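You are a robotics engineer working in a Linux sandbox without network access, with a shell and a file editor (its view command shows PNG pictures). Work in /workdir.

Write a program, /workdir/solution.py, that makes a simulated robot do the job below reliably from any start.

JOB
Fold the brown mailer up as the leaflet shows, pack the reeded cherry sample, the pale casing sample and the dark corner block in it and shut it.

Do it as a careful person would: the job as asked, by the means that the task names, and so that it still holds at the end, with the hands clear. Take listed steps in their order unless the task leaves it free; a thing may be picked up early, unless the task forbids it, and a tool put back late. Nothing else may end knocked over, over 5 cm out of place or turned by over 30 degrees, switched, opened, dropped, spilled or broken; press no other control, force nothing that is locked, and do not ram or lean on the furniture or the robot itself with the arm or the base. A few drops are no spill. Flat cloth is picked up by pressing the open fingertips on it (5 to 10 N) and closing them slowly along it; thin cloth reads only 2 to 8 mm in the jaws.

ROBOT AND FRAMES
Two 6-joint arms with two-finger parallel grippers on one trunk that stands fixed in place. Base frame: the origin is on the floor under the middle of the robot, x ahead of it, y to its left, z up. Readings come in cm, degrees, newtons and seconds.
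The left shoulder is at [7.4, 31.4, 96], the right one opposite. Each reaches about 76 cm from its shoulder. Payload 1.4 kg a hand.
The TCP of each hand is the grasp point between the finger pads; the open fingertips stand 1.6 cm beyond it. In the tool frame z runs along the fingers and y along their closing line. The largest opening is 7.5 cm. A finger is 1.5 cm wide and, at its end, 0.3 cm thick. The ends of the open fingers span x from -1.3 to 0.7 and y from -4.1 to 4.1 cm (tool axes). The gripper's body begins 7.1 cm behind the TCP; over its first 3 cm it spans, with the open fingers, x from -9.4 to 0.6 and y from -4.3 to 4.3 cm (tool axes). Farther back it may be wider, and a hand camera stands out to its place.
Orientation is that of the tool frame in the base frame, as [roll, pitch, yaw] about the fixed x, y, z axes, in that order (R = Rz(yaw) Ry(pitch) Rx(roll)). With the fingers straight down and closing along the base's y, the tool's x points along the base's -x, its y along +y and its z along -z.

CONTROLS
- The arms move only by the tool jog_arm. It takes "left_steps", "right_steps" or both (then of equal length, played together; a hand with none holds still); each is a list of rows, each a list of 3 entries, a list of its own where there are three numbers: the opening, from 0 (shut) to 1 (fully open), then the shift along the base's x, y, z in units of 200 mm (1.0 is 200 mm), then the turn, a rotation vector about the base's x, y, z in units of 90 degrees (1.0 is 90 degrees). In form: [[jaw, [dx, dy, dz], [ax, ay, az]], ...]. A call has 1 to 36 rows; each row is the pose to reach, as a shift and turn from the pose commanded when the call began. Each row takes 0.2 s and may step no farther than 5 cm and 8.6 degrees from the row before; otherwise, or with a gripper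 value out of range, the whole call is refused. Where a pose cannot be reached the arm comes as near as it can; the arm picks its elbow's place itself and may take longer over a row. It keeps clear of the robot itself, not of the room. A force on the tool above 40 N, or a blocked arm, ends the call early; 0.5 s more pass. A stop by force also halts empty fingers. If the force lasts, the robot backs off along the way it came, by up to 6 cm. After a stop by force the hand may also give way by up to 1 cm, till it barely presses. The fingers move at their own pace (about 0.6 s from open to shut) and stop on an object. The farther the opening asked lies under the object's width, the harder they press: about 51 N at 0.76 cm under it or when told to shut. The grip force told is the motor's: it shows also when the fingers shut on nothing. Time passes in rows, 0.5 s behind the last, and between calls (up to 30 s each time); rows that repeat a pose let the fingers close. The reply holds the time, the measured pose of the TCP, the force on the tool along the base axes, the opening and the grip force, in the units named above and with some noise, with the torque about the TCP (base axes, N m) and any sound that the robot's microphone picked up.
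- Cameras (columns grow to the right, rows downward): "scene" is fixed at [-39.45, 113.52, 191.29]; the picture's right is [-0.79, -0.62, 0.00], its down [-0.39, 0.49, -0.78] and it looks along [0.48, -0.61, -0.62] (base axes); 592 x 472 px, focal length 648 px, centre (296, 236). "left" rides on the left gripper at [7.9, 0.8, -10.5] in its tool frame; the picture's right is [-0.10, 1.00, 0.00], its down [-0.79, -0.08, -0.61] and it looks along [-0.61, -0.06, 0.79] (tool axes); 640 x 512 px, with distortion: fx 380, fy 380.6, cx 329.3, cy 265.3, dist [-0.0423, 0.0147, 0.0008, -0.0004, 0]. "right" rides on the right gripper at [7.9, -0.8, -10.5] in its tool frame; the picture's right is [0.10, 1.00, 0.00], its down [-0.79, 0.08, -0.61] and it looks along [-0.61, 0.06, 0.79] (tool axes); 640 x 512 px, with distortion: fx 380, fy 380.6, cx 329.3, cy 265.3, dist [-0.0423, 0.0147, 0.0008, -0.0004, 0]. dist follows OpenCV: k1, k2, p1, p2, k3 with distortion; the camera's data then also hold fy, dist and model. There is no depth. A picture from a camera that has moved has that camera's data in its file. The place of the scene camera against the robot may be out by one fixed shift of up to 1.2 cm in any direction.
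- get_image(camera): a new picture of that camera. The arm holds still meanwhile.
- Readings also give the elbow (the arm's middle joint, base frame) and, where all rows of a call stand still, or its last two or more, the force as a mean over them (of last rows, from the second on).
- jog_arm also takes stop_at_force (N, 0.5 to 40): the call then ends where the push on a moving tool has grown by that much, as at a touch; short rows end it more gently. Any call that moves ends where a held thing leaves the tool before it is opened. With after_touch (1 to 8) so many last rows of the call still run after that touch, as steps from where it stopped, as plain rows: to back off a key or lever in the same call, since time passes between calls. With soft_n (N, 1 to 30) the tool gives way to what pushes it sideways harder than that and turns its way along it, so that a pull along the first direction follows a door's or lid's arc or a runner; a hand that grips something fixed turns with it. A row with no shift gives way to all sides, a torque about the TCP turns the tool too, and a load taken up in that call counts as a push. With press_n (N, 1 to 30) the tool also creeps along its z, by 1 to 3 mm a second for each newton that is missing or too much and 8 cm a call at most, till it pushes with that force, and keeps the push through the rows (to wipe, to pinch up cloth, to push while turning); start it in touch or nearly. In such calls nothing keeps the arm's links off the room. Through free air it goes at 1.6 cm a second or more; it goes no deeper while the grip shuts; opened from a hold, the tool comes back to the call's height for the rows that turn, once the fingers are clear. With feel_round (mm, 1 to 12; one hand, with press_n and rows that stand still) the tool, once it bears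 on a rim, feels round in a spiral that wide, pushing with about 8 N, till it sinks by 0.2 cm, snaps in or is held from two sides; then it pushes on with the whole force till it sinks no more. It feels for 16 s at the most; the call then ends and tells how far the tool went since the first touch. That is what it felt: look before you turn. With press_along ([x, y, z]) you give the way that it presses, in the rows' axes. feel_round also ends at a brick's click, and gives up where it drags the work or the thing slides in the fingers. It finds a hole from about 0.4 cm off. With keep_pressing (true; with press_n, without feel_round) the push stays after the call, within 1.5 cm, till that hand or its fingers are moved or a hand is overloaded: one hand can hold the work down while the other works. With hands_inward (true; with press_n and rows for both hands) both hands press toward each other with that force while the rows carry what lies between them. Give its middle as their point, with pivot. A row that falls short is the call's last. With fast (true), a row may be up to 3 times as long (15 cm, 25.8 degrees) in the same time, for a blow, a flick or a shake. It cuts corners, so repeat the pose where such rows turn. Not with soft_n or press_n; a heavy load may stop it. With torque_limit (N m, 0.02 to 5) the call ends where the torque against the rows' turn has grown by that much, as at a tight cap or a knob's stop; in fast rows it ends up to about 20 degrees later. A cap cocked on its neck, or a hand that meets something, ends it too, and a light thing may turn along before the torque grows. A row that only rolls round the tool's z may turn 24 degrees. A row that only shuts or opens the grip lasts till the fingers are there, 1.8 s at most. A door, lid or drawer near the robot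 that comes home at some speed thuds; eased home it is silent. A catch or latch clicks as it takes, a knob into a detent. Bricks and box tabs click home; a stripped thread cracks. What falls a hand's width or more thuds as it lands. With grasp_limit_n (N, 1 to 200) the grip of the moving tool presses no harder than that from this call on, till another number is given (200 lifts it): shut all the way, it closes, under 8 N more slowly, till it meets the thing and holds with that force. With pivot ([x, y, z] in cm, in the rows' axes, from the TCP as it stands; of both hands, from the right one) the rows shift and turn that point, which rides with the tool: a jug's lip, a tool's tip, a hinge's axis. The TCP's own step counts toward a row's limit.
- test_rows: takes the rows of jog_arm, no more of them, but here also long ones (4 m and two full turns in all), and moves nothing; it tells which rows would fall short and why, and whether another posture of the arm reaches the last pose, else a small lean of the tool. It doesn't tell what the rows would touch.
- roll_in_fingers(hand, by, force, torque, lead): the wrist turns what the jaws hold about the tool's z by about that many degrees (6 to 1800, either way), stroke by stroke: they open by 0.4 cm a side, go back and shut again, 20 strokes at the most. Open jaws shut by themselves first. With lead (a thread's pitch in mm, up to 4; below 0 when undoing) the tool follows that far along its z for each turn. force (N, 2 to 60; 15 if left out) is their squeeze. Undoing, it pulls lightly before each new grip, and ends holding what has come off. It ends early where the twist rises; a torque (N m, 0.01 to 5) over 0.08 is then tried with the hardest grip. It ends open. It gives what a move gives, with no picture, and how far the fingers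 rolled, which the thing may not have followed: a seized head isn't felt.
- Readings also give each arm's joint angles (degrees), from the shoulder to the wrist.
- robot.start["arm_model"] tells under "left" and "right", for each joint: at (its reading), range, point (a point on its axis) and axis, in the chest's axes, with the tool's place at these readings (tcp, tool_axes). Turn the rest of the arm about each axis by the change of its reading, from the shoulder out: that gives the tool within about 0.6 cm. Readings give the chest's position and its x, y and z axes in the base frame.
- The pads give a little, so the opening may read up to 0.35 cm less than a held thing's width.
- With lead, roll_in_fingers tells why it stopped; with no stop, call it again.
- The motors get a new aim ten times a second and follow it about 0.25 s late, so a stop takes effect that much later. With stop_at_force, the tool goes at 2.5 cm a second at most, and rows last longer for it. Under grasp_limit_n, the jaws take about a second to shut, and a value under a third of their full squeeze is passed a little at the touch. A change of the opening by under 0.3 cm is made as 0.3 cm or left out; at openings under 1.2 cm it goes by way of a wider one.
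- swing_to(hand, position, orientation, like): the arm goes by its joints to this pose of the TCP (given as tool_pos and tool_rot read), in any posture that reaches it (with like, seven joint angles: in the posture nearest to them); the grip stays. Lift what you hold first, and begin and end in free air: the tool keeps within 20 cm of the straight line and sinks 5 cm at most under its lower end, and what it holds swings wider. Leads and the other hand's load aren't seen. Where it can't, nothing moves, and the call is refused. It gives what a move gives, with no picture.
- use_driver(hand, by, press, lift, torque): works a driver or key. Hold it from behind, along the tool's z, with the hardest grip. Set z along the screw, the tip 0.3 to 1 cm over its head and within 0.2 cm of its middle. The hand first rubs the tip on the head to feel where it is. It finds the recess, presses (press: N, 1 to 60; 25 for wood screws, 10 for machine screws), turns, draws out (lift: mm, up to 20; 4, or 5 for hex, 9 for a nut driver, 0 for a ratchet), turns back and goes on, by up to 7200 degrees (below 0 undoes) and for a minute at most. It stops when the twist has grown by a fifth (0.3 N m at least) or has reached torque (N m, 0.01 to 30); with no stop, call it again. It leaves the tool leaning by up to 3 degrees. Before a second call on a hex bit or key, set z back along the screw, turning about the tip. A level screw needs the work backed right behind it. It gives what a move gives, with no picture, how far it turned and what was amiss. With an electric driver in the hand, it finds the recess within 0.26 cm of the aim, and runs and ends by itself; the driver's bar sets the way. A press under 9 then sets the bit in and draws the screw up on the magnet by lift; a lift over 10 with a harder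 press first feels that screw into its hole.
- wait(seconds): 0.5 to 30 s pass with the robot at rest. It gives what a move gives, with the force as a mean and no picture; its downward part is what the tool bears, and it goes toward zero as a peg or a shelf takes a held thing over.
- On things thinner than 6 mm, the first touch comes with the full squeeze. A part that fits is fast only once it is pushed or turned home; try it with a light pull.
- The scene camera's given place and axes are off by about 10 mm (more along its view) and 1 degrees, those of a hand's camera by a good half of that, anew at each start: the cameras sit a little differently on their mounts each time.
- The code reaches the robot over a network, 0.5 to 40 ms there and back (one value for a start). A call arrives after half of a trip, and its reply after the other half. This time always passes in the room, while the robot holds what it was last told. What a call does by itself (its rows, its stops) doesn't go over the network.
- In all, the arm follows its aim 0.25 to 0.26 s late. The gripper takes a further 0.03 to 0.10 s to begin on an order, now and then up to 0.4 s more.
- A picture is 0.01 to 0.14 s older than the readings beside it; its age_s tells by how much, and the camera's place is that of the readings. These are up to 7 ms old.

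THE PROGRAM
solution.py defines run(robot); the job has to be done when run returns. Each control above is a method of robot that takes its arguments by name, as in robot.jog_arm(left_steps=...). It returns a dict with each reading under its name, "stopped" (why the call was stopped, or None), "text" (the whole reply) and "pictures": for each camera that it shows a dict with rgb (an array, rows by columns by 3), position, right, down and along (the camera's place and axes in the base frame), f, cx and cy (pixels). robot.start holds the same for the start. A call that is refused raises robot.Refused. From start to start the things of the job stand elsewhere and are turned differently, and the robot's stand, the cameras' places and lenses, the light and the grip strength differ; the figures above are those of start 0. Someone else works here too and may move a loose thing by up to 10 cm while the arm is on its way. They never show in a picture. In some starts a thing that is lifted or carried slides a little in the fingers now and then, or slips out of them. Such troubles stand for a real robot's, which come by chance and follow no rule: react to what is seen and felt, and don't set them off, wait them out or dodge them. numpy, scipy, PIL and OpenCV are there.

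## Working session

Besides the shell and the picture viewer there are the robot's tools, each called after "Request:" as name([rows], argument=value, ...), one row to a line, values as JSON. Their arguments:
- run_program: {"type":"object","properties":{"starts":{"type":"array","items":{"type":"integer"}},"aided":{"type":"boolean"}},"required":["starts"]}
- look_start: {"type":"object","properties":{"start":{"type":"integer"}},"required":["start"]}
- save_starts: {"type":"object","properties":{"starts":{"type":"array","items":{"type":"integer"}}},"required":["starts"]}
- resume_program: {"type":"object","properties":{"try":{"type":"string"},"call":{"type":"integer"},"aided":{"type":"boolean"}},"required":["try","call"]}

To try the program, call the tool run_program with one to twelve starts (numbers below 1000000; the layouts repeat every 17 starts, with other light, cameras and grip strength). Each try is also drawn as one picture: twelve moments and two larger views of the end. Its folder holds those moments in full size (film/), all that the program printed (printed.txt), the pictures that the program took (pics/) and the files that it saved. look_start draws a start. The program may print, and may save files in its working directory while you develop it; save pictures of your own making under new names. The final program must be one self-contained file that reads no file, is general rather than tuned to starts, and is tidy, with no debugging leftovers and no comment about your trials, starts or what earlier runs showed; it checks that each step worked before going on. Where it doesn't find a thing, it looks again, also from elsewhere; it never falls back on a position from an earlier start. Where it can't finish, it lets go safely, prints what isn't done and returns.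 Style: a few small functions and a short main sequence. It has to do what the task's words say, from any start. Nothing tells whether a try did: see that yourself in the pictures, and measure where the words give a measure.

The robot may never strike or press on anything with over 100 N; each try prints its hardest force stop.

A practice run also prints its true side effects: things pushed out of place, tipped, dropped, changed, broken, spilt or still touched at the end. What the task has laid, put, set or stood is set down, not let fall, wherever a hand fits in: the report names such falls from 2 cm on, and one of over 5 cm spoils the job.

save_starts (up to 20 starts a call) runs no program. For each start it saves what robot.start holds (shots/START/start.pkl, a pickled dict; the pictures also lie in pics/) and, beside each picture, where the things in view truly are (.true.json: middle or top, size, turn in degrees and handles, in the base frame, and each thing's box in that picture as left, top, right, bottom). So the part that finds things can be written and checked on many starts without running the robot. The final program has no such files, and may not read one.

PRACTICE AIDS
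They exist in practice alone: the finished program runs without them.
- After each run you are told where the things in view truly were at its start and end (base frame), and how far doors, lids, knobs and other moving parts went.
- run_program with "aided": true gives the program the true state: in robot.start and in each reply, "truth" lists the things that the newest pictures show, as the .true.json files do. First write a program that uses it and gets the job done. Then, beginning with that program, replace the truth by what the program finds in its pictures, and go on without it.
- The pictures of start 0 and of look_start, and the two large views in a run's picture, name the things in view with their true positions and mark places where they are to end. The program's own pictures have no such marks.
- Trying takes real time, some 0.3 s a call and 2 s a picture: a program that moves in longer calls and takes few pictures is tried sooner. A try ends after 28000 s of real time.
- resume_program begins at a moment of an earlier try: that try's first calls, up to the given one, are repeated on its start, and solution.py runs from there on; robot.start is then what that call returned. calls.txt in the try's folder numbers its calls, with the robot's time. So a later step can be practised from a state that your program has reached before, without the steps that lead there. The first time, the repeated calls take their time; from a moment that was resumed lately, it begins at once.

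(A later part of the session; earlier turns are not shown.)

```bash
cd /workdir && sed -n 830,1240p solution.py
```

```text
def find_sample(job, name):
    """Looks for a sample where it was last seen, then all over the table."""
    def view_of(place):
        hand = nearer_hand(place)
        return hand, poke(hand, place - unit(place - shoulder(hand)) * 4, 14, gap=FULL_GAP)

    hands = HANDS[::SIGN[nearer_hand(job.samples[name].place)]] if name in job.samples else HANDS
    views = [(hand, way._replace(gap=gap)) for gap in (FULL_GAP, 0) for hand in hands
             for way in (*outlooks(hand), aloft(hand, 24, 26, spin=80), aloft(hand, 34, 25, spin=-80))]
    views[:0] = [view_of(job.samples[name].place)] if name in job.samples else []
    for hand, way in views:
        job.move({hand: [way], OTHER[hand]: [aloft(OTHER[hand])]}, step=4)
        if name in job.note_samples([job.look(hand)]):
            return
    raise Trouble(f'the {name} was not found')


def around(sample, lean):
    """Makes waypoints for the fingers on the two long sides of a sample. They take it short of its
    middle, so that in the box it leaves room for the tuck flap."""
    R = rot(Z, sample.heading - 90)
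    return lambda z, gap, down=0: Way(pose([*sample.place - .7 * R[:2, 1], z], R @ tool(0, lean)),
                                      vec(.54, 0, 0), -down * Z, gap)


def ways_to_hold(job, name, sample, leans):
    """Those of the leans at which a hand can hold the sample, each with the hand's heading."""
    hand, kind = nearer_hand(sample.place), KINDS[name]
    radial = bearing(sample.place - shoulder(hand))
    offsets = wrap(sample.heading - radial + np.arange(0, 360, 90 if kind.length == kind.width else 180))
    for lean in leans:
        for offset in sorted(offsets[abs(offsets) < 105], key=abs):
            held = Sample(sample.place, radial + offset)
            at = around(held, lean)
            camera_clear = lean == 0 or apply(at(0, 0).T, [9.5, 0, -12])[0] > 20.5
            if camera_clear and all(job.arms[hand].reaches(at(z, 0)) for z in (0, 8)):
                yield held, lean


def pull_closer(job, hand, place):
    """Hooks two fingertips behind a sample that lies too far off, and draws it in."""
    def at(distance, z, down=0):
        return poke(hand, shoulder(hand) + distance * unit(reach), z, -down * Z, 3)

    reach = place - shoulder(hand)
    behind, nearer = min(norm(reach) + 7, 65), max(norm(reach) - 10, 46)
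    job.go(hand, at(behind, 6), at(behind, 3), within=.3)
    job.go(hand, at(behind, 0, 1), at(behind, 0, 1), at(nearer, 0, 1), step=.8)
    job.go(hand, at(nearer + 1.5, 1), at(nearer + 1.5, 10))


def grips(job, hand, name):
    return abs(job.arms[hand].opening - KINDS[name].width) < .6


def pick_up(job, name, leans):
    """Takes a sample and lifts it a little; gives the hand and its lean, or None after a miss."""
    hand = nearer_hand(job.samples[name].place)
    held, lean = next(ways_to_hold(job, name, job.samples[name], leans), (None, None))
    if not held:
        return pull_closer(job, hand, job.samples[name].place)
    above = around(held, lean)(0, FULL_GAP)
    job.relax()
    job.go(hand, above._replace(T=above.T @ pose(-10 * Z)), within=.3)
    job.note_samples([job.look(hand)])
    sample = job.samples[name]
    if norm(sample.place - held.place) > 2.5:
        return None
    at = around(Sample(sample.place, held.heading + np.clip(wrap(sample.heading - held.heading, 90), -8, 8)), lean)
    job.go(hand, at(3.5, FULL_GAP), within=.25)
    job.go(hand, at(.4, FULL_GAP), step=1, within=.25)
    job.go(hand, at(0, FULL_GAP, 1), *[at(-.1, gap, 2) for gap in (7, 6, 5, 4, 3, 3, 3)])
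    if not grips(job, hand, name):
        return job.go(hand, *[at(.5, FULL_GAP)] * 3, at(10, FULL_GAP))
    job.go(hand, at(3.5, 3))
    return hand, lean


def footprint(name, sample, margin=0):
    half = vec(KINDS[name].length, KINDS[name].width) / 2 + margin
    return sample.place + vec(*itertools.product((-1, 0, 1), repeat=2)) * half @ rot(Z, -sample.heading)[:2, :2]


def in_the_way(job, points):
    """Whether the blank or the hands will sweep over one of these points."""
    path = np.linspace(apply(job.mailer.T, BLANK_MIDDLE), apply(FLAT_PLACE, BLANK_MIDDLE), 6)[:, :2]
    x, y = points.T
    return bool((norm(points[:, None] - path, axis=2) < 27).any()
                or ((x < 55.5) & (-42 < y) & (y < 26) | (x < 52) & (abs(y) < 42)).any())


def parking_place(job, name, hand, lean):
    """A free place on the table, out of the way if possible, from which the sample can be packed."""
    cells = grid(1, 0)[..., :2]
    others = [sample.place for other, sample in job.samples.items() if other != name]
    own = norm(cells - job.samples[name].place, axis=2) < 5
    free = cv2.morphologyEx((job.bare | own).astype(np.uint8), cv2.MORPH_CLOSE, np.ones((5, 5)))
    spots = [Sample(place, np.clip(bearing(place - shoulder(hand)), -10, 10)) for place in cells[free > 0]
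             if nearer_hand(place) == hand and norm(place - shoulder(hand)) < (47 + lean / 2)
             and all(norm((place - other) / [10, 8]) > 1 for other in others)]
    for spot in sorted(spots, key=lambda spot: (in_the_way(job, footprint(name, spot, .8)),
                                                norm(spot.place - vec(46, 46 * SIGN[hand])))):
        if (map_coordinates(free, (footprint(name, spot, 1.2) - cells[0, 0]).T[::-1], order=0).all()
                and all(any(ways_to_hold(job, name, spot, [each])) for each in (lean, PACKING_LEAN))):
            return spot
    raise Trouble(f'there is no room to put the {name} aside')


def ready_to_pack(job, name):
    return any(ways_to_hold(job, name, job.samples[name], [PACKING_LEAN]))


@retried('the {} could not be put aside', 10)
def put_aside(job, name):
    """Moves a sample to where it is out of the way and easy to take."""
    find_sample(job, name)
    if ready_to_pack(job, name) and not in_the_way(job, footprint(name, job.samples[name])):
        return True
    if taken := pick_up(job, name, (PACKING_LEAN, 12, 36, 0)):
        hand, lean = taken
        job.samples[name] = parking_place(job, name, hand, lean)
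        at = around(job.samples[name], lean)
        job.go(hand, at(3.5, 3), within=.3)
        job.go(hand, at(0, 3, 2), step=.6)
        job.go(hand, *[at(.3, 6.5)] * 3, at(8, 6.5))
    return False


# ---------------------------------------------------------------- sliding the blank

DRAG_SPOTS = vec(*[(x, y, 0) for x, y in both_halves(
    [(4, -9), (12, -8.8), (18, -2.5), (18, 2.5), (12, 8.8), (6, 15), (11, 18.5), (4, 25)])])
DRAG_FORCE = 5
DRAG_YIELD = .75  # the share of the fingertips' way that the blank follows


def on_blank(point):
    return any(cv2.pointPolygonTest(corners[:, :2].astype(np.float32), point[:2], True) > -.2 for corners in CORNERS)


def drag_tracks(job, shift, turn):
    """Two fingertips' tracks, as far apart as can be, for this move of the blank."""
    T = job.mailer.T
    middle = apply(T, BLANK_MIDDLE)
    table_edge = np.percentile(grid(1, 0)[0, job.bare[job.bare.any(1)].argmax(1), 0], 10)
    for part in 1, .75, .5, .3:
        tracks = np.stack([apply(pose(shift * t) @ hinged(middle, Z, turn * t) @ T, DRAG_SPOTS)
                           for t in np.linspace(0, part, 14)], 1)
        tracks = [track for track in tracks if track[:, 0].min() > max(table_edge + 2, 25)
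                  and norm(track[-1] - track[0]) < 11 and on_blank(apply(inv(T), track[7]))]  # the fingers slip
        usable = [[track for track in tracks if norm(track[:, :2] - shoulder(hand), axis=1).max() < 58]
                  for hand in HANDS]
        spread, pair = max((((a - b)[:, 1].min(), (a, b)) for a, b in itertools.product(*usable)),
                           key=lambda entry: entry[0], default=(0, None))
        if spread > 19:
            return dict(zip(HANDS, pair))
    raise Trouble('the hands do not reach the blank')


@retried('the blank could not be slid into place', 22)
def slide_blank(job):
    """Slides the flat blank under two fingertips toward where the folding begins."""
    middle, press = apply(job.mailer.T, BLANK_MIDDLE), -DRAG_FORCE * Z
    job.move({hand: [pointing(hand, [42, np.clip(middle[1], -12, 4) + 8 * SIGN[hand]], 18, 22, 8)]
              for hand in HANDS}, step=4)
    job.see(nearer_hand(middle))
    shift = apply(FLAT_PLACE, BLANK_MIDDLE) - apply(job.mailer.T, BLANK_MIDDLE)
    turn = -bearing(job.mailer.T[:, 0])
    if abs(turn) < 4 and norm(shift) < 1.5:
        job.move({hand: [aloft(hand)] for hand in HANDS}, step=4)
        return True
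    tracks = drag_tracks(job, shift / DRAG_YIELD, np.clip(turn / DRAG_YIELD, -45, 45)).items()
    job.move({hand: [poke(hand, track[0], 6), poke(hand, track[0], 1.5)] for hand, track in tracks}, step=3)
    job.move({hand: [poke(hand, track[0], 0, press)] for hand, track in tracks}, step=.5)
    job.move({hand: [poke(hand, b, 0, press + DRAG_FORCE / 2 * unit(b - a)) for a, b in zip(track, track[1:])]
              for hand, track in tracks}, step=4)
    job.move({hand: [poke(hand, track[-1], 0, press), poke(hand, track[-1], 1.2), poke(hand, track[-1], 6)]
              for hand, track in tracks})
    (a, b), (c, d) = (track[[0, -1]] for _, track in tracks)
    moved = pose((b + d - a - c) / 2) @ hinged((a + c) / 2, Z, wrap(bearing(b - d) - bearing(a - c)))
    job.expect({}, T=blend(job.mailer.T, moved @ job.mailer.T, DRAG_YIELD))
    return False


def make_room(job):
    for name in sorted(KINDS, key=lambda name: job.samples[name].place[0]):
        put_aside(job, name)
    slide_blank(job)
    calibrate(job, close_views)


# ---------------------------------------------------------------- the back and front walls

HALF_DEPTH = 5.65  # from the base's middle to the creases of these walls
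SET_TIME = 9  # how long a crease is held so that it keeps its fold


def across(angle):
    """The way a panel's edge moves while it is raised through this angle."""
    return spoke(angle + 90)


def pinches_card(job, hand):
    return .1 < job.arms[hand].opening < .5


def lift_edge(job, skew):
    """Raises the front wall's edge by friction with one finger and slips the other finger under it."""
    side, arm, gap, half = job.side('right'), job.arms['right'], 6.75, 3.5

    def at(out, z, tilt=0, lean=-5, yaw=skew, inward=0, down=0):
        return side([11.95 + out, half - 2, z], tool(tilt, lean, 90, yaw), vec(-inward, 0, -down), gap,
                    vec(.54, half, 0))

    def arc(z, *slant, inward=7):
        return at(np.sqrt(17.6 ** 2 - z * z) - 17.6, z, *slant, inward=inward)

    job.relax('right')
    job.go('right', at(4, 10), at(2.5, 5), at(1, 1))
    job.go('right', at(1, -.4, down=.5), step=.3)
    floor = side.local(arm.place())[2] - .25
    job.go('right', *[at(0, floor, inward=force, down=.5) for force in (4, 8, 8)], step=.2)
    job.go('right', at(0, floor, inward=7, down=.5), at(0, .7, inward=7), step=.15)
    job.go('right', arc(1.5), arc(2.24, 8, 10), arc(3.1, 12, 20, 4), arc(3.2, 14, 21, -4, inward=5),
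           arc(3.4, 29, 21, -8, inward=2.8), step=.5)
    picture = job.look('right')
    folds = best(picture.fit(job.mailer.folded({'back': angle}, root='back'), ('back', 'front'), (), (.7, .4))
                 for angle in (0, 10))[0].folds
    if 17.6 * sin(folds['back']) + 6.3 * sin(folds['front']) < 2:
        job.go('right', at(1, 6, 10, 10))
        return False
    point = vec(.54, -half, -2.2)
    place = side.local(apply(arm.tip(arm.goal), point))
    job.go('right', side(place + .5 * Z, tool(29, 21, 90, -13), gap=gap, point=point),
           side(place + Z, tool(22, 33, 90, -10), gap=gap, point=point), turn=5)
    job.go('right', side([9.45, -2, 2.6], tool(55), gap=5.25, point=pad(5.25)), step=.5, turn=5)
    return True


def pinch_base(job):
    """With a finger under the front wall, reaches in over it and pinches the base."""
    side, crease = job.side('right'), vec(-HALF_DEPTH, -4, .15)
    job.go('right', *[side(crease + 17.6 * spoke(angle) + (4 - angle / 6) * Y, tool(54, angle - 10), gap=5.25,
                           point=pad(5.25) - 2.4 * Z) for angle in (18, 26, 34)])
    job.go('right', *[side(crease + 10.3 * spoke(33), tool(56, 24), gap=gap, point=pad(gap))
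                      for gap in (5.25, 3.75, 3, 2.25, 1.5, .75, .3, 0, 0, 0)], step=1)
    return pinches_card(job, 'right')


@retried('the blank could not be lifted', 5)
def take_base(job):
    """The left hand holds the blank down till the right one has its base between the fingers."""
    def holding(out, z, down=0, tilt=55):
        return job.side('left')([out, 0, z], tool(tilt), -down * Z)

    job.relax()
    job.go('right', pointing('right', job.mailer.T[:3, 3] - 9 * Y, 18, 15, 5, gap=FULL_GAP))
    job.see('right')
    job.go('left', holding(12, 8), holding(8.5, 1.2))
    job.go('left', holding(8.5, .1, 2), holding(8.5, .1, 14), step=.4)
    job.see('right')
    pinched = any(lift_edge(job, skew) for skew in (7, 7, 12, 7)) and pinch_base(job)
    job.go('left', holding(8.5, .3), holding(12, 3.5), holding(32, 10, tilt=30), aloft('left'))
    return pinched or let_go(job, 'right')


def at_crease(hand, y):
    """A hand's side of the back crease, once the blank has been slid to bring that to y."""
    return Side(hand, flat_pose(FLAT_PLACE[0, 3], y))


def on_base(y, angle, push=ORIGIN, gap=0, radius=10.3):
    return at_crease('right', y)(vec(0, -4, .15) + radius * spoke(angle), tool(90 - angle, 24), push, gap)


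def flip_base(job, y):
    """Turns the base over against the table, which folds the back crease as far as the ears allow."""
    def at(crease, angle, down=0):
        way = on_base(crease, angle, -down * Z)
        return way._replace(T=way.T @ pose(4.93 * Z), point=4.93 * Z)

    job.go('right', at(-24, 33), *[at(-24, angle, 3) for angle in range(40, 131, 5)], at(-24, 135, 5))
    job.wait(6)
    job.go('right', *[at(-24, angle, 2) for angle in range(130, 69, -10)], at(-20, 70), at(y, 70),
           *[at(y, angle, 1) for angle in (60, 45, 35, 25)], within=.2)


def overfold_back(job, y):
    """A left fingertip folds the back wall far enough that it will stand upright."""
    side, crease, base = at_crease('left', y), vec(0, -3.5, .15), 25

    def at(wall, force=0):
        return side(crease + 5.2 * spoke(wall - base) - .2 * across(wall - base),
                    tool(np.interp(wall, [80, 150], [60, 45]), 20), force * across(wall - base))

    def beside(out, z, tilt):
        return side(crease + [out, 0, z], tool(tilt, 20))

    job.relax('left')
    job.go('left', beside(24, 8, 50), beside(12, 3.5, 60), at(70), within=.3)
    for walls in (80, 90, 100), (110, 120, 130), (138, 145), (151, 156), (160,):
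        stages = [(wall, np.interp(wall, [70, 130, 158], [0, 10, 16])) for wall in walls]
        job.move({'left': [at(*stage) for stage in stages],
                  'right': [on_base(y, base, .3 * force * across(base) - [.7 * force * sin(wall - base), 0, 2])
                            for wall, force in stages]}, step=.5, within=.3, tries=2)
    job.wait(12)
    job.relax()
    job.move({'left': [at(140, 7), at(120, 4), at(100), at(80), beside(14, 4, 60), beside(28, 9, 40), aloft('left')],
              'right': [on_base(y, base, vec(-inward, 0, -1)) for inward in (5, 3, 0)]})


def fold_back_wall(job):
    y = 2
    take_base(job)
    flip_base(job, y)
    overfold_back(job, y)
    if not pinches_card(job, 'right'):
        raise Trouble('the blank slipped out of the fingers')
    job.go('right', *[on_base(y, angle, -Z) for angle in (40, 55, 70, 86)], within=.2)
    job.relax()
    job.go('right', *[on_base(y, 86, gap=gap) for gap in (2.2, 5.2, 5.2)], on_base(y, 86, gap=5.2, radius=22),
           aloft('right'))
    job.mailer = Mailer(flat_pose(FLAT_PLACE[0, 3], y - HALF_DEPTH), {'back': 78}, 'back')


def on_front_wall(job, back, front=0, radius=3.2, gap=0, down=0):
    """The left fingers on both faces of the front wall, while the back wall lies on the table."""
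    place = vec(HALF_DEPTH, -5, .15) + 11.3 * spoke(180 - back) + radius * spoke(180 - back - front)
    return job.side('left')(place, tool(back + front - 90, 28), -down * Z, gap)


@retried('the front wall could not be pinched')
def take_front_wall(job):
    job.relax()
    job.go('left', pointing('left', apply(job.mailer.T, [2, 9, 0]), 26, 30, 12))
    back, _ = job.see('left', 'back', 'front')
    job.go('left', on_front_wall(job, back, 0, 13, 6), on_front_wall(job, back, gap=6), within=.2)
    job.go('left', *[on_front_wall(job, back, gap=gap) for gap in (4.5, 3, 1.5, .75, 0, 0, 0)])
    return pinches_card(job, 'left') or let_go(job, 'left')


def fold_front_wall(job):
    """The left hand pinches the front wall, lays the base down and turns the box to face the robot."""
    take_front_wall(job)
    job.go('left', on_front_wall(job, min(job.mailer.folds['back'], 70)),
           *[on_front_wall(job, 60 * (1 - t), 90 * t) for t in np.linspace(0, 1, 6)],
           on_front_wall(job, 0, 90, down=2), step=1.5, turn=4)
    way, T = on_front_wall(job, 0, 90, down=1), job.mailer.T
    job.go('left', *[way._replace(T=blend(T, STATION, t) @ inv(T) @ way.T) for t in np.linspace(.1, 1, 10)], turn=5)
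    job.mailer = Mailer(STATION, {'back': 82, 'front': 90})
    job.hold('left', job.side('left')([5, -HALF_DEPTH, 3.35], tool(28, 0, -90), -4 * Z))
    if not pinches_card(job, 'left'):
        raise Trouble('the front wall slipped out of the fingers')


# ---------------------------------------------------------------- the side walls

def overlook(job, hand, *creases, **options):
    """Looks at the box from the hand's side and measures it."""
    job.relax(hand)
    job.go(hand, job.side(hand)([22.5, -7, 18], tool(35, 11)), step=3)
    return job.see(hand, *creases, **options)


def fold_of(job, hand, flap, expected, wall='back'):
    """Looks at the box and gives the fold of a flap."""
    overlook(job, hand, wall, guesses=[{flap: expected * share} for share in (1, .6, 0)])
    job.expect({flap: job.picture.scan(job.mailer, flap)})
    return job.mailer.folds[flap]


def rocked(job, hand, angle):
    """The holding hand's waypoint that lifts the working hand's end of the box off the table."""
    edge = job.side(OTHER[hand]).frame @ pose(9.8 * X)
    return job.grip._replace(T=edge @ pose(R=rot(Y, angle)) @ inv(edge) @ job.grip.T, push=ORIGIN)


@retried('the {} {} ear does not stay folded')
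def fold_ear(job, hand, wall):
    """A fingertip swings the ear of the 'back' or 'front' wall inward, far enough that it stays."""
    side, end = job.side(hand), 1 if wall == 'back' else -1

    def at(angle, radius=4, z=None, force=0):
        if wall == 'back':  # the hand leans late, or it would bear on the ear's top edge
            slope, z = 89, z or 1.8
            slant = (np.interp(angle, [75, 105], [50, 45]),
                     np.interp(angle, [-25, 0, 30, 60, 90, 105], [9, 0, 0, 12, 35, 45]))
        else:
            slope, z = 90, z or 3
            slant = np.interp(angle, [45, 110], [15, 40]), 25 - max(0, angle) / 14.5
        inside = radius * sin(angle) - .6 * cos(angle)
        return side([9.5 + radius * cos(angle) + .5 * sin(angle),
                     end * (HALF_DEPTH + z * cos(slope) - inside * sin(slope)), z * sin(slope) + inside * cos(slope)],
                    tool(*slant), -force * vec(sin(angle), end * cos(angle), 0))

    if wall == 'back':  # this ear may have been bent far outward on the table
        approach, last = [at(0, 14, 12), at(-25, 8, 4), at(-56, 6.3), at(-56), at(-40), at(-25)], 141
    else:
        approach, last = [at(-30, 5, 11), at(-32)], 136
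    job.go(hand, *approach, step=2, within=.3)
    for angles in (0, 15, 30), (45, 60), (75, 90), (105, 120), (last,):
        job.go(hand, *[at(angle, force=min(2, 1 + angle / 45)) for angle in angles], step=1, within=.3, tries=3)
    job.wait(SET_TIME)
    job.relax(hand)
    job.go(hand, at(110), at(90), at(70), at(60, 5, 10))
    return fold_of(job, hand, f'{hand} {wall} ear', 82) > 74


def swing_up(job, hand, start, arc):
    """Rocks the box, slips a fingertip under its side flap and takes that up along the arc."""
    side = job.side(hand)
```

```bash
cd /workdir && sed -n 1240,1661p solution.py
```

```text
    side = job.side(hand)
    job.move({OTHER[hand]: [rocked(job, hand, 8)],
              hand: [side([start[0], 0, 10], tool(45, 25)), side([start[0], 0, start[2]], tool(56, 25))]}, within=.3)
    job.go(hand, side([start[1], 0, start[2]], tool(56, 25)), step=1)
    job.move({OTHER[hand]: [rocked(job, hand, 8), rocked(job, hand, 4), job.grip], hand: arc}, step=1)


@retried('the top of the {} wall does not stay folded')
def crease_top(job, hand):
    """Pre-folds the narrow top of the side wall while the front ear still holds the outer wall down."""
    side = job.side(hand)

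    def arc(angle, force=0):
        return side(vec(16.12, 0, .15) + 4.5 * spoke(angle) - .35 * across(angle),
                    tool(55 - max(0, angle - 110) * .4, 25), force * across(angle))

    swing_up(job, hand, (27, 20.5, 1.2), [arc(angle) for angle in (20, 35, 50)])
    for angles in (70, 90, 110), (125, 140, 152):
        job.go(hand, *[arc(angle, 3) for angle in angles], step=1, within=.3)
    job.wait(SET_TIME)
    job.relax(hand)
    job.go(hand, arc(130), arc(100), arc(80), side([22, 0, 10], tool(35, 25)))
    return fold_of(job, hand, f'{hand} top', 85) > 58


def straighten_back(job, hand):
    """Nudges the back wall from behind, by its wing, till it is nearly upright; any farther, and the
    wing would be in the side wall's way."""
    def at(out, away, z=12.5):
        return job.side(hand)([out, away, z], tool(55, 8))

    for depth in 7.6, 7.2, 6.8:
        if job.mailer.folds['back'] >= 85.5:
            return
        job.go(hand, at(19, 6, 14), at(17, 11, 13.5), at(10.5, 10.5), at(10.5, 9))
        job.go(hand, at(10.5, depth), step=.4, within=.2)
        job.relax(hand)
        job.go(hand, at(10.5, 9), at(10.5, 10), at(19, 10, 14))
        overlook(job, hand, 'back')
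    if job.mailer.folds['back'] < 81:
        raise Trouble('the back wall does not stay upright')


@retried('the {} outer wall does not stay up')
def raise_outer_wall(job, hand):
    side = job.side(hand)

    def arc(angle, force=0):
        return side(vec(9.83, 0, .15) + 4.6 * spoke(angle) - .35 * across(angle), tool(58, 25), force * across(angle))

    swing_up(job, hand, (21.5, 14.8, 1), [arc(angle) for angle in (20, 32, 45)])
    job.go(hand, *[arc(angle, angle / 15) for angle in (55, 65, 75, 83, 90)], step=.5, within=.3)
    job.wait(7)
    job.relax(hand)
    job.go(hand, arc(70), arc(45), side([17, 0, 4], tool(58, 25)), side([21, 0, 9], tool(50, 25)))
    return fold_of(job, hand, f'{hand} outer', 48) > 37


@retried('the {} inner wall does not lock', 2)
def lock_inner_wall(job, hand):
    """One finger backs the outer wall while the other folds the inner wall down till its tabs click home."""
    overlook(job, hand, 'back', f'{hand} outer')
    straighten_back(job, hand)
    side = job.side(hand)

    def at(place, tilt, gap, push=ORIGIN):
        return side(place + .3 * Y, tool(tilt, 28), push, gap, pad(gap))

    def outer(angle, radius, tilt, force=0):
        return at(vec(9.83, 0, .15) + radius * spoke(angle) - .15 * across(angle), tilt,
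                  (6.4 - radius) / sin(tilt + angle - 90), force * (across(angle) - spoke(angle)))

    def inner(angle, radius, tilt):
        x, _, z = vec(9.13, 0, 6.44) - radius * spoke(angle) + .15 * across(angle)
        gap = (10 - x) / cos(tilt)
        return at(vec(10, 0, z - gap * sin(tilt)), tilt, gap, -2 * cos(angle) * Z)

    clicks = job.clicks
    job.go(hand, at(vec(21, 0, 8), 58, 6), at(vec(19, 0, 6), 58, 6), at(vec(16, 0, 4.4), 58, 6), within=.3)
    job.go(hand, outer(50, 4.5, 58), step=.5)
    job.go(hand, outer(60, 4.4, 50, 1), outer(70, 4.3, 42, 2), outer(80, 4.1, 33, 2), outer(90, 3.95, 24, 3),
           step=.4, turn=4, within=.3, tries=2)
    job.go(hand, inner(15, 4.7, 12), inner(30, 4.9, 6), inner(45, 5, 3), inner(60, 5.3, 1),
           step=.4, turn=4, within=.3, tries=2)
    job.go(hand, *[at(vec(10, 0, 1.6), 0, gap) for gap in (3.2, 2.8, 2.4, 2, 1.6, 1.2, .7, 0, 0, 0)], step=.4, turn=4)
    for forces in (3,), (3,), (200, 3), (3,):  # the tabs sink into their slots only under a light grip
        for force in forces:
            job.jaws(hand, 0, force)
        job.wait(SET_TIME)
        job.jaws(hand, 2)
        if job.clicks >= clicks + 2:
            job.expect({f'{hand} {name}': 90 for name in ('outer', 'top', 'inner', 'back ear', 'front ear')})
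            return True
    return let_go(job, hand)


def seat_inner_wall(job, hand):
    """The inner finger strokes down the locked wall and draws its tabs all the way into their slots."""
    def at(z, force=0):
        return job.side(hand)([9 - .5 * (force == 0), .3, z], tool(0, 28), force * (X - Z), 3, -pad(3))

    job.relax(hand)
    job.go(hand, at(1.6), at(4.2))
    job.go(hand, at(4.2, 3), at(2.2, 3), at(2.2, 3), at(2.2), step=.3)


def fold_side(job, hand):
    overlook(job, hand, 'back')
    fold_ear(job, hand, 'back')
    crease_top(job, hand)
    fold_ear(job, hand, 'front')
    straighten_back(job, hand)
    raise_outer_wall(job, hand)
    lock_inner_wall(job, hand)
    seat_inner_wall(job, hand)


def astride(side, gap=0, z=2.8, down=0):
    """The fingers on both faces of a finished side wall, the wrist leaning out of the other one's way."""
    return side([9.5, .3, z], tool(0, 40), -down * Z, gap)


def fold_right_side(job):
    fold_side(job, 'right')
    side, held = job.side('right'), job.grip._replace(push=ORIGIN, gap=3.75)
    job.relax()
    job.hold('right', *[astride(side, gap) for gap in (2.2, 2.2, .8, 0, 0)], astride(side, down=4))
    job.go('left', held, held, held, held._replace(T=pose([0, 5, 10]) @ held.T))


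def fold_left_side(job):
    fold_side(job, 'left')
    job.relax()
    job.move({side.hand: [*[astride(side, 2.6)] * 3, astride(side, 2.6, 12), side([24, -6, 22], tool(10, 10))]
              for side in map(job.side, HANDS)})
    job.holder = None
    job.expect({'back': 90, 'front': 90})


# ---------------------------------------------------------------- packing

def place_in_box(job, hand, name):
    """Sets the held sample down in the box and pushes it along into its slot."""
    side, slot, loose = job.side(hand), -SIGN[hand] * KINDS[name].slot, KINDS[name].width + .6
    out, swing = np.clip(slot, -3.8, 3.8), -np.sign(slot)

    def at(x, z, gap=3, tilt=0, down=0, away=0):
        return side([x, away, z], tool(tilt, PACKING_LEAN), -down * Z, gap, vec(.54, 0, 0))

    job.go(hand, at(24, 3.5, away=-2), at(19, 10, away=-2))
    if not grips(job, hand, name):
        return False
    job.go(hand, at(out, 10), at(out, 8), within=.25)
    job.go(hand, at(out, 3), step=1, within=.2)
    job.go(hand, at(out, .3, down=2), step=.5)
    held = grips(job, hand, name)
    job.go(hand, *[at(out, .8, loose)] * 3, at(slot - .3 * swing, 1.1, loose, 15 * swing), step=.5, turn=3, within=.2)
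    job.go(hand, at(out, 8, loose, 10 * swing), at(out, 13, loose), at(14, 15, loose, 15, away=-4))
    return held


def lies_in_box(job, hand, name):
    job.relax(hand)
    job.go(hand, job.side(hand)([9, -4, 17], tool(20, 5)))
    job.see(hand, 'lid')
    kind = KINDS[name]
    spots = vec(*itertools.product(kind.slot + vec(-1, 0, 1), (0, 1, 2), [1.2]))
    hue = np.median(job.picture.at(job.picture.hue, apply(job.mailer.T, spots)))
    job.go(hand, aloft(hand))
    return (hue - 1.05) * np.sign(kind.hue - 1) > .15


@retried('the {} could not be packed', 6)
def pack(job, name):
    find_sample(job, name)
    if not ready_to_pack(job, name):
        put_aside(job, name)
    overlook(job, nearer_hand(job.samples[name].place), 'lid')
    if not (taken := pick_up(job, name, [PACKING_LEAN])):
        return False
    set_down = place_in_box(job, taken[0], name)
    return lies_in_box(job, taken[0], name) or set_down


def slide_inward(job, hand):
    """A fingertip dips in along the opposite wall and pushes the sample there up to the block,
    out of the way of the lid's wing."""
    def at(out, z):
        return job.side(hand)([out, 0, z], tool(22, PACKING_LEAN))

    job.go(hand, at(16, 14), at(-4, 12), at(-7.3, 3.4), within=.3)
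    job.go(hand, at(-8.9, 3.2), step=.5, within=.2)
    job.go(hand, at(-8.9, 1), at(-8.9, 1), at(-7.2, 1), at(-7.2, 1), at(-7.6, 3.2), step=.4)
    job.go(hand, at(-4, 12), at(16, 14), aloft(hand))


def pack_samples(job):
    for name in KINDS:
        pack(job, name)
    for hand in HANDS:
        slide_inward(job, hand)


# ---------------------------------------------------------------- the lid

SLANT_IN = tool(45, 0, -90)  # reaches in from the side, with the fingers closing across the lid


def lid_end(lid, tuck=0):
    """The frame on the tuck flap's crease, with z along the flap, at these folds."""
    return pose([0, HALF_DEPTH, 6.47], rot(X, lid)) @ pose([0, 0, 10.96], rot(X, tuck))


def on_lid(side, back=0, gap=0, down=0):
    """The fingers on both faces of the upright lid, or drawn back from there."""
    return side(vec(3.5, HALF_DEPTH, 15.4) + back * spoke(45), SLANT_IN, -down * Z, gap)


def beside_lid(side):
    return side([20, 3, 25], tool(40, 5, -70), gap=5.2)


@retried('the lid could not be pinched')
def take_lid(job, hand):
    overlook(job, hand, 'lid')
    side = job.side(hand)
    job.go(hand, beside_lid(side), on_lid(side, 11, 5.2), within=.3)
    job.go(hand, on_lid(side, 0, 5.2), within=.2)
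    job.hold(hand, *[on_lid(side, 0, gap) for gap in (3.75, 2.25, 1.1, 0, 0, 0)], on_lid(side, down=3))
    return pinches_card(job, hand) or leave_lid(job, side)


def leave_lid(job, side):
    job.holder = None
    job.go(side.hand, on_lid(side), *[on_lid(side, 0, 4.5)] * 3, on_lid(side, 11, 4.5), beside_lid(side))


@retried('the {} wing does not stay folded')
def fold_wing(job, hand):
    """A fingertip swings the lid's wing inward, far enough that it springs back to a right angle."""
    side = job.side(hand)

    def at(angle, radius=4.4, z=13, force=0):
        return side(vec(8.7, HALF_DEPTH, z) + rot(Z, -angle) @ [radius, .55, 0],
                    tool(np.interp(angle, [90, 150], [50, 55]), np.interp(angle, [0, 60, 150], [5, 15, 40])),
                    -force * vec(sin(angle), cos(angle), 0))

    job.go(hand, at(0, 14, 16), at(-15, 10), at(-25), within=.3)
    for angles in range(0, 76, 15), (90, 105, 120), (135, 146):
        job.go(hand, *[at(angle, force=angle / 60) for angle in angles], step=1, within=.3, tries=2)
    job.wait(SET_TIME)
    job.relax(hand)
    job.go(hand, at(130, force=1), at(110), at(90), at(70), at(50, 10))
    return fold_of(job, hand, f'{hand} wing', 86, 'lid') > 70


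def fold_wings(job):
    for hand, holder in ('right', 'left'), ('left', 'right'):
        take_lid(job, holder)
        overlook(job, hand, 'lid')
        fold_wing(job, hand)
        job.expect({}, T=STATION)
        job.go(holder, on_lid(job.side(holder)), step=.5, within=.2)
        leave_lid(job, job.side(holder))


def lid_folds(job, hand, *creases):
    """Looks at the box and measures its lid, wherever that has sprung to."""
    tuck = min(job.mailer.folds.get('tuck', 0), 55)
    return overlook(job, hand, 'lid', *creases, guesses=[{}] + [{'lid': lid, 'tuck': tuck} for lid in (55, 30, 0)])


def behind_box(side, out):
    return [side([20, 8, 14], tool(45, 8)), side([13, 8.2, 8], tool(50, 4)),
            *[side([out, y, 5], tool(50, -3)) for y in (7.85, 6.45)]]


def onto_corner(side):
    return [side([20, -6, 14], tool(45, 10)),
            *[side([8.4, -5.4, z], tool(58, 10), -down * Z) for z, down in ((8.3, 0), (6.4, 8))]]


@contextlib.contextmanager
def steadied(job, approach, *arguments):
    """Keeps the left fingertips against the box, so that it neither slides nor tips."""
    lid_folds(job, 'left')
    *path, touch = approach(job.side('left'), *arguments)
    job.go('left', *path, within=.3)
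    job.hold('left', touch, step=.5, within=.15)
    try:
        yield
    finally:
        job.holder = None
        job.go('left', *path[::-1])


@retried('the tuck flap does not stay folded')
def crease_tuck(job):
    """The right hand pinches the tuck flap, sets the lid upright by it and pre-folds it."""
    def at(lid, tuck, back=0, gap=0, down=0):
        R = rot(X, min(lid + tuck, 60 if lid > 0 else 90))
        return side(apply(lid_end(lid, tuck), [3.5, 0, 3]) + back * R @ spoke(45), R @ SLANT_IN, -down * Z, gap)

    start = vec(*lid_folds(job, 'right', 'tuck'))
    side, pinched = job.side('right'), start * 60 / max(start.sum(), 60)
    job.go('right', beside_lid(side), at(*start, 7, 5.2), within=.3)
    job.go('right', at(*start, 0, 5.2), within=.2)
    gaps = 3.75, 2.25, 1.1, 0, 0, 0
    job.go('right', *[at(*folds, 0, gap) for folds, gap in zip(np.linspace(start, pinched, len(gaps)), gaps)])
    if not pinches_card(job, 'right'):
        return let_go(job, 'right')
    for stages in np.linspace(pinched, (-1, 60), 5)[1:], [(-6, 75), (-12, 90)], [(-15, 100), (-18, 107)]:
        job.go('right', *[at(*folds, down=2) for folds in stages], step=1, turn=5, within=.3, tries=2)
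    job.wait(SET_TIME)
    job.expect({'tuck': 58} if pinches_card(job, 'right') else {})
    job.relax('right')
    job.go('right', at(-15, 100), at(-10, 85), at(-5, 70), *[at(-3, 65, 0, 3)] * 3, at(-3, 65, 7, 3), step=1.5, turn=5)
    job.go('right', before_lid(side))
    lid, tuck = lid_folds(job, 'right', 'tuck')
    return lid < 12 and tuck > 45


def before_lid(side):
    return side([19, -2, 25], tool(35, 15, -50), gap=6)


def turned(lean):
    return rot(X, lean) @ tool(42, 0, -90)


def steer_tuck(job, give):
    """One finger folds the tuck flap down, under which the lid gives way by some degrees. The other closes
    on the lid; then the hand turns with the corner and swings the flap in behind the front wall."""
    side, start = job.side('right'), max(round(job.mailer.folds['lid']), 0)
    yielded = start + give

    def at(lid, tuck, radius=3.6, gap=None, off=.2, force=0):
        place = apply(lid_end(lid, tuck), [0, off, radius])
        lean = min(lid - 12 + (115 - tuck) / 3, 46)
        gap = gap or (.2 - apply(inv(lid_end(lid)), place)[1]) / cos(lid - lean)
        return side(place, turned(lean), lid_end(lid)[:3, :3] @ [0, -force, (57 - tuck) / 22], gap, -pad(gap, -.5))

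    job.go('right', before_lid(side), side([11, 1, 24], tool(35, 10, -90), gap=6))
    job.go('right', at(start, 57, 4.6, 6.75, 3), at(start, 57, 4.6, 6.75, 1.2), within=.3)
    job.go('right', *[at(np.interp(tuck, [60, 115], [start, yielded]), tuck, 4.6, 6.75)
                      for tuck in (60, 75, 90, 103, 112)], step=.6, within=.25)
    job.go('right', at(yielded, 115, gap=6), *[at(yielded, 115)] * 3, step=.6)
    for lid in [*range(yielded + 13, 68, 13), 72]:
        job.go('right', at(lid, 115, force=.5 + lid / 50), step=.5, turn=3, within=.4, tries=2)
    job.relax('right')


def on_top(side, lid, gap=6, down=0, off=.2):
    """The far fingertip on the lid's top."""
    return side(apply(lid_end(lid), [0, off, -2.46]), turned(15), -down * Z, gap, pad(gap, .5))


def press_lid(job, side):
    job.expect({'lid': 90, 'tuck': 90})
    job.go('right', on_top(side, 74, 4.5, 3), on_top(side, 76, down=3), step=.4, turn=3)
    job.go('right', on_top(side, 82, down=6), on_top(side, 90, down=10), step=.4, within=.3, tries=2)
    job.wait(8)
    job.relax('right')
    job.go('right', on_top(side, 88, down=3), on_top(side, 80), on_top(side, 80, off=6))


def lid_is_down(job):
    """Whether the lid's top, and not its tuck flap, shows just above the front wall."""
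    lid, = lid_folds(job, 'right')
    lines = [[(x, y, z) for x in range(-7, 8)] for y, z in ((-5.8, 4), (-5.3, 7.2), (0, 6.6))]
    wall, rim, top = np.median(job.picture.at(job.picture.light, apply(job.mailer.T, lines)), 1)
    return lid > 80 and abs(rim - top) < abs(rim - wall)


@retried('the lid does not stay shut')
def shut_lid(job):
    """Brings the tuck flap in and presses the lid down; with its flaps inside it stays there."""
    bent, tucked_in = (job.mailer.folds['lid'] > angle for angle in (20, 66))
    if not tucked_in:
        with steadied(job, onto_corner) if bent else steadied(job, behind_box, 7):
            crease_tuck(job)
    with steadied(job, behind_box, 3.5):
        side = job.side('right')
        if tucked_in:
            job.go('right', before_lid(side), on_top(side, 72, 4.5, off=5))
        else:
            steer_tuck(job, 14 if bent else 3)
        press_lid(job, side)
    return lid_is_down(job)


def close_box(job):
    shut_lid(job)
    job.move({hand: [aloft(hand)] for hand in HANDS})


# ---------------------------------------------------------------- the job

STEPS = {
    'find the things': survey,
    'make room for folding': make_room,
    'fold the back wall': fold_back_wall,
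    'fold the front wall': fold_front_wall,
    'fold and lock the right wall': fold_right_side,
    'fold and lock the left wall': fold_left_side,
    'pack the samples': pack_samples,
    "fold the lid's wings": fold_wings,
    'shut the lid': close_box,
}


def run(robot):
    job = Job(robot)
    for number, step in enumerate(STEPS.values()):
        try:
            step(job)
        except Exception as trouble:
            for hand in HANDS:
                with contextlib.suppress(Trouble):
                    let_go(job, hand)
            return print(f'Gave up: {trouble}. Not done: {", ".join(list(STEPS)[number:])}.')
    print('The mailer is folded, packed and shut.')
```

Request:
run_program(starts=[75,76,77,78,79,80,81,82,83,84,85,86], aided=false)

```text
start 75: the program ran to its end; ended at 1044 s after 548 calls; force stops 0; side effects: none; picture: runs/128_start75/film.png
truly, at the start (base frame, cm): brown mailer middle [33.4, -26.9, 74.1], turned 76.0 degrees; reeded cherry sample middle [41.4, 9.1, 74.9], turned 55.0 degrees; brown mailer inside top [33.0, -26.8, 74.3], turned 76.0 degrees; pale casing sample middle [40.8, 23.7, 74.9], turned -86.0 degrees; dark corner block middle [49.0, -46.8, 74.9], turned -77.0 degrees; brown mailer left outer wall middle [30.3, -39.5, 74.1], turned to -0.0 degrees (shut 90.0, open 0.0); brown mailer left wall top middle [29.4, -42.9, 74.1], turned to 0.0 degrees (shut 90.0, open 0.0); brown mailer left back ear middle [22.1, -36.5, 74.1], turned to 0.0 degrees (shut 90.0, open 0.0); brown mailer left inner wall middle [28.6, -46.2, 74.1], turned to 0.0 degrees (shut 90.0, open 0.0); brown mailer left front ear middle [38.9, -40.6, 74.1], turned to -0.0 degrees (shut 90.0, open 0.0); brown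 mailer back wall middle [24.9, -24.8, 74.1], turned to -0.0 degrees (shut 90.0, open 0.0); brown mailer front wall middle [41.9, -29.0, 74.1], turned to 0.0 degrees (shut 90.0, open 0.0); brown mailer left lid wing middle [13.8, -33.4, 74.1], turned to 0.0 degrees (shut 90.0, open 0.0); brown mailer lid middle [16.5, -22.7, 74.1], turned to -0.0 degrees (shut 90.0, open 0.0); brown mailer right outer wall middle [36.6, -14.3, 74.1], turned to -0.0 degrees (shut 90.0, open 0.0); brown mailer right back ear middle [27.9, -13.2, 74.1], turned to 0.0 degrees (shut 90.0, open 0.0)
truly, at the end (base frame, cm): brown mailer middle [42.8, 1.4, 74.1], turned -82.0 degrees; reeded cherry sample middle [42.4, 6.4, 75.2], turned 98.0 degrees; brown mailer inside top [43.2, 1.4, 74.3], turned -82.0 degrees; pale casing sample middle [44.2, -3.1, 75.2], turned -83.0 degrees; dark corner block middle [42.8, 1.6, 75.2], turned -82.0 degrees; brown mailer left wall top middle [41.4, 10.8, 80.4], turned to 91.9 degrees (shut 90.0, open 0.0); brown mailer left outer wall middle [41.4, 11.1, 77.3], turned to 89.6 degrees (shut 90.0, open 0.0); brown mailer left inner wall middle [41.5, 10.4, 77.3], turned to 87.4 degrees (shut 90.0, open 0.0); brown mailer left lid wing middle [41.7, 10.0, 77.9], turned to 89.0 degrees (shut 90.0, open 0.0); brown mailer right wall top middle [44.2, -8.0, 80.4], turned to 91.1 degrees (shut 90.0, open 0.0); brown mailer right outer wall middle [44.2, -8.4, 77.3], turned to 89.6 degrees (shut 90.0, open 0.0); brown mailer right inner wall middle [44.1, -7.7, 77.3], turned to 88.2 degrees (shut 90.0, open 0.0); brown mailer right lid wing middle [44.2, -7.1, 77.9], turned to 91.6 degrees (shut 90.0, open 0.0); brown mailer right back ear middle [47.2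, -7.6, 77.1], turned to 89.5 degrees (shut 90.0, open 0.0); brown mailer lid middle [42.9, 1.4, 80.2], turned to 91.5 degrees (shut 90.0, open 0.0); brown mailer front wall middle [37.2, 0.6, 77.3], turned to 89.4 degrees (shut 90.0, open 0.0)
truly, parts that move: brown mailer left outer wall turns from 90 (shut) to 0 (open) degrees: -0 at the start, -0.4 to 90.4 on the way, 89.6 at the end; brown mailer left wall top turns from 90 (shut) to 0 (open) degrees: 0 at the start, -0.1 to 142.4 on the way, 91.9 at the end; brown mailer left back ear turns from 90 (shut) to 0 (open) degrees: 0 at the start, -78.4 to 143.7 on the way, 89.5 at the end; brown mailer left inner wall turns from 90 (shut) to 0 (open) degrees: 0 at the start, 0 to 103.9 on the way, 87.4 at the end; brown mailer left front ear turns from 90 (shut) to 0 (open) degrees: -0 at the start, -0 to 147.5 on the way, 89.5 at the end; brown mailer back wall turns from 90 (shut) to 0 (open) degrees: -0 at the start, -0 to 161.1 on the way, 90.9 at the end; brown mailer front wall turns from 90 (shut) to 0 (open) degrees: 0 at the start, -1 to 90 on the way, 89.4 at the end; brown mailer left lid wing turns from 90 (shut) to 0 (open) degrees: 0 at the start, 0 to 143.8 on the way, 89 at the end
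The mailer is folded, packed and shut.

start 76: the program ran to its end; ended at 1050 s after 564 calls; force stops 0; side effects: none; picture: runs/128_start76/film.png
truly, at the start (base frame, cm): brown mailer middle [41.1, -7.6, 74.1], turned -83.0 degrees; reeded cherry sample middle [37.9, 36.7, 74.9], turned -58.0 degrees; brown mailer inside top [41.5, -7.6, 74.3], turned -83.0 degrees; pale casing sample middle [55.8, 23.9, 74.9], turned -18.0 degrees; dark corner block middle [40.2, -39.2, 74.9], turned 109.0 degrees; brown mailer right front ear middle [34.0, -20.6, 74.1], turned to -0.0 degrees (shut 90.0, open 0.0); brown mailer front wall middle [32.4, -8.7, 74.1], turned to -0.0 degrees (shut 90.0, open 0.0); brown mailer left inner wall middle [38.6, 12.1, 74.1], turned to 0.0 degrees (shut 90.0, open 0.0); brown mailer left wall top middle [39.0, 8.7, 74.1], turned to 0.0 degrees (shut 90.0, open 0.0); brown mailer left front ear middle [31.0, 3.2, 74.1], turned to -0.0 degrees (shut 90.0, open 0.0); brown mailer left outer wall middle [39.5, 5.3, 74.1], turned to -0.0 degrees (shut 90.0, open 0.0); brown mailer right outer wall middle [42.7, -20.5, 74.1], turned to -0.0 degrees (shut 90.0, open 0.0); brown mailer right wall top middle [43.1, -24.0, 74.1], turned to 0.0 degrees (shut 90.0, open 0.0); brown mailer right inner wall middle [43.6, -27.4, 74.1], turned to 0.0 degrees (shut 90.0, open 0.0); brown mailer left back ear middle [48.2, 5.4, 74.1], turned to 0.0 degrees (shut 90.0, open 0.0); brown mailer right back ear middle [51.2, -18.4, 74.1], turned to 0.0 degrees (shut 90.0, open 0.0)
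truly, at the end (base frame, cm): brown mailer middle [43.6, 0.1, 74.1], turned -86.0 degrees; reeded cherry sample middle [43.8, 5.2, 75.2], turned -88.0 degrees; brown mailer inside top [44.0, 0.1, 74.3], turned -86.0 degrees; pale casing sample middle [43.7, -4.8, 75.2], turned -89.0 degrees; dark corner block middle [43.7, 0.4, 75.2], turned 94.0 degrees; brown mailer left wall top middle [43.0, 9.6, 80.4], turned to 90.5 degrees (shut 90.0, open 0.0); brown mailer right wall top middle [44.2, -9.4, 80.5], turned to 88.5 degrees (shut 90.0, open 0.0); brown mailer left outer wall middle [43.0, 10.0, 77.3], turned to 89.6 degrees (shut 90.0, open 0.0); brown mailer left inner wall middle [43.1, 9.2, 77.3], turned to 88.9 degrees (shut 90.0, open 0.0); brown mailer left lid wing middle [43.2, 8.7, 77.9], turned to 92.8 degrees (shut 90.0, open 0.0); brown mailer right outer wall middle [44.3, -9.7, 77.3], turned to 89.6 degrees (shut 90.0, open 0.0); brown mailer right inner wall middle [44.2, -9.0, 77.4], turned to 90.8 degrees (shut 90.0, open 0.0); brown mailer right lid wing middle [44.3, -8.6, 77.9], turned to 89.1 degrees (shut 90.0, open 0.0); brown mailer right back ear middle [47.3, -9.2, 77.1], turned to 89.5 degrees (shut 90.0, open 0.0); brown mailer lid middle [43.7, 0.1, 80.2], turned to 91.5 degrees (shut 90.0, open 0.0); brown mailer front wall middle [38.0, -0.2, 77.3], turned to 89.4 degrees (shut 90.0, open 0.0)
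truly, parts that move: brown mailer right front ear turns from 90 (shut) to 0 (open) degrees: -0 at the start, -0 to 144.4 on the way, 89.5 at the end; brown mailer front wall turns from 90 (shut) to 0 (open) degrees: -0 at the start, -0.8 to 90.3 on the way, 89.4 at the end; brown mailer left inner wall turns from 90 (shut) to 0 (open) degrees: 0 at the start, 0 to 109.9 on the way, 88.9 at the end; brown mailer left wall top turns from 90 (shut) to 0 (open) degrees: 0 at the start, 0 to 147.8 on the way, 90.5 at the end; brown mailer left front ear turns from 90 (shut) to 0 (open) degrees: -0 at the start, -0 to 147.6 on the way, 89.5 at the end; brown mailer left outer wall turns from 90 (shut) to 0 (open) degrees: -0 at the start, -0.4 to 90.4 on the way, 89.6 at the end; brown mailer right outer wall turns from 90 (shut) to 0 (open) degrees: -0 at the start, -0 to 90.4 on the way, 89.6 at the end; brown mailer right wall top turns from 90 (shut) to 0 (open) degrees: 0 at the start, -0.2 to 150.4 on the way, 88.5 at the end
The mailer is folded, packed and shut.

start 77: the program ran to its end; ended at 1015 s after 539 calls; force stops 0; side effects: none; picture: runs/128_start77/film.png
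truly, at the start (base frame, cm): brown mailer middle [45.6, -16.9, 74.1], turned -66.0 degrees; reeded cherry sample middle [42.9, 19.2, 74.9], turned 103.0 degrees; brown mailer inside top [45.9, -16.8, 74.3], turned -66.0 degrees; pale casing sample middle [55.5, 11.4, 74.9], turned 20.0 degrees; dark corner block middle [52.6, -50.3, 74.9], turned -58.0 degrees; brown mailer front wall middle [37.5, -20.5, 74.1], turned to 0.0 degrees (shut 90.0, open 0.0); brown mailer left inner wall middle [37.5, 1.3, 74.1], turned to 0.0 degrees (shut 90.0, open 0.0); brown mailer left front ear middle [32.8, -9.5, 74.1], turned to -0.0 degrees (shut 90.0, open 0.0); brown mailer left wall top middle [38.9, -1.8, 74.1], turned to 0.0 degrees (shut 90.0, open 0.0); brown mailer right front ear middle [42.5, -31.4, 74.1], turned to -0.0 degrees (shut 90.0, open 0.0); brown mailer left outer wall middle [40.3, -5.0, 74.1], turned to -0.0 degrees (shut 90.0, open 0.0); brown mailer right outer wall middle [50.8, -28.8, 74.1], turned to -0.0 degrees (shut 90.0, open 0.0); brown mailer right wall top middle [52.2, -32.0, 74.1], turned to 0.0 degrees (shut 90.0, open 0.0); brown mailer left back ear middle [48.7, -2.5, 74.1], turned to 0.0 degrees (shut 90.0, open 0.0); brown mailer back wall middle [53.6, -13.4, 74.1], turned to -0.0 degrees (shut 90.0, open 0.0); brown mailer right inner wall middle [53.6, -35.2, 74.1], turned to 0.0 degrees (shut 90.0, open 0.0)
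truly, at the end (base frame, cm): brown mailer middle [44.2, 1.3, 74.1], turned -84.0 degrees; reeded cherry sample middle [43.7, 6.2, 75.2], turned 94.0 degrees; brown mailer inside top [44.6, 1.3, 74.3], turned -84.0 degrees; pale casing sample middle [44.9, -3.8, 75.2], turned 97.0 degrees; dark corner block middle [44.0, 1.4, 75.2], turned 6.0 degrees; brown mailer left wall top middle [43.1, 10.8, 80.4], turned to 92.5 degrees (shut 90.0, open 0.0); brown mailer left outer wall middle [43.1, 11.1, 77.3], turned to 89.6 degrees (shut 90.0, open 0.0); brown mailer left inner wall middle [43.2, 10.4, 77.3], turned to 86.8 degrees (shut 90.0, open 0.0); brown mailer left lid wing middle [43.4, 9.8, 77.9], turned to 94.7 degrees (shut 90.0, open 0.0); brown mailer right wall top middle [45.2, -8.2, 80.4], turned to 90.5 degrees (shut 90.0, open 0.0); brown mailer right outer wall middle [45.3, -8.5, 77.3], turned to 89.6 degrees (shut 90.0, open 0.0); brown mailer right inner wall middle [45.2, -7.8, 77.3], turned to 88.8 degrees (shut 90.0, open 0.0); brown mailer right lid wing middle [45.3, -7.2, 77.9], turned to 92.7 degrees (shut 90.0, open 0.0); brown mailer right back ear middle [48.3, -7.8, 77.1], turned to 89.5 degrees (shut 90.0, open 0.0); brown mailer lid middle [44.2, 1.3, 80.2], turned to 91.5 degrees (shut 90.0, open 0.0); brown mailer front wall middle [38.5, 0.7, 77.3], turned to 89.4 degrees (shut 90.0, open 0.0)
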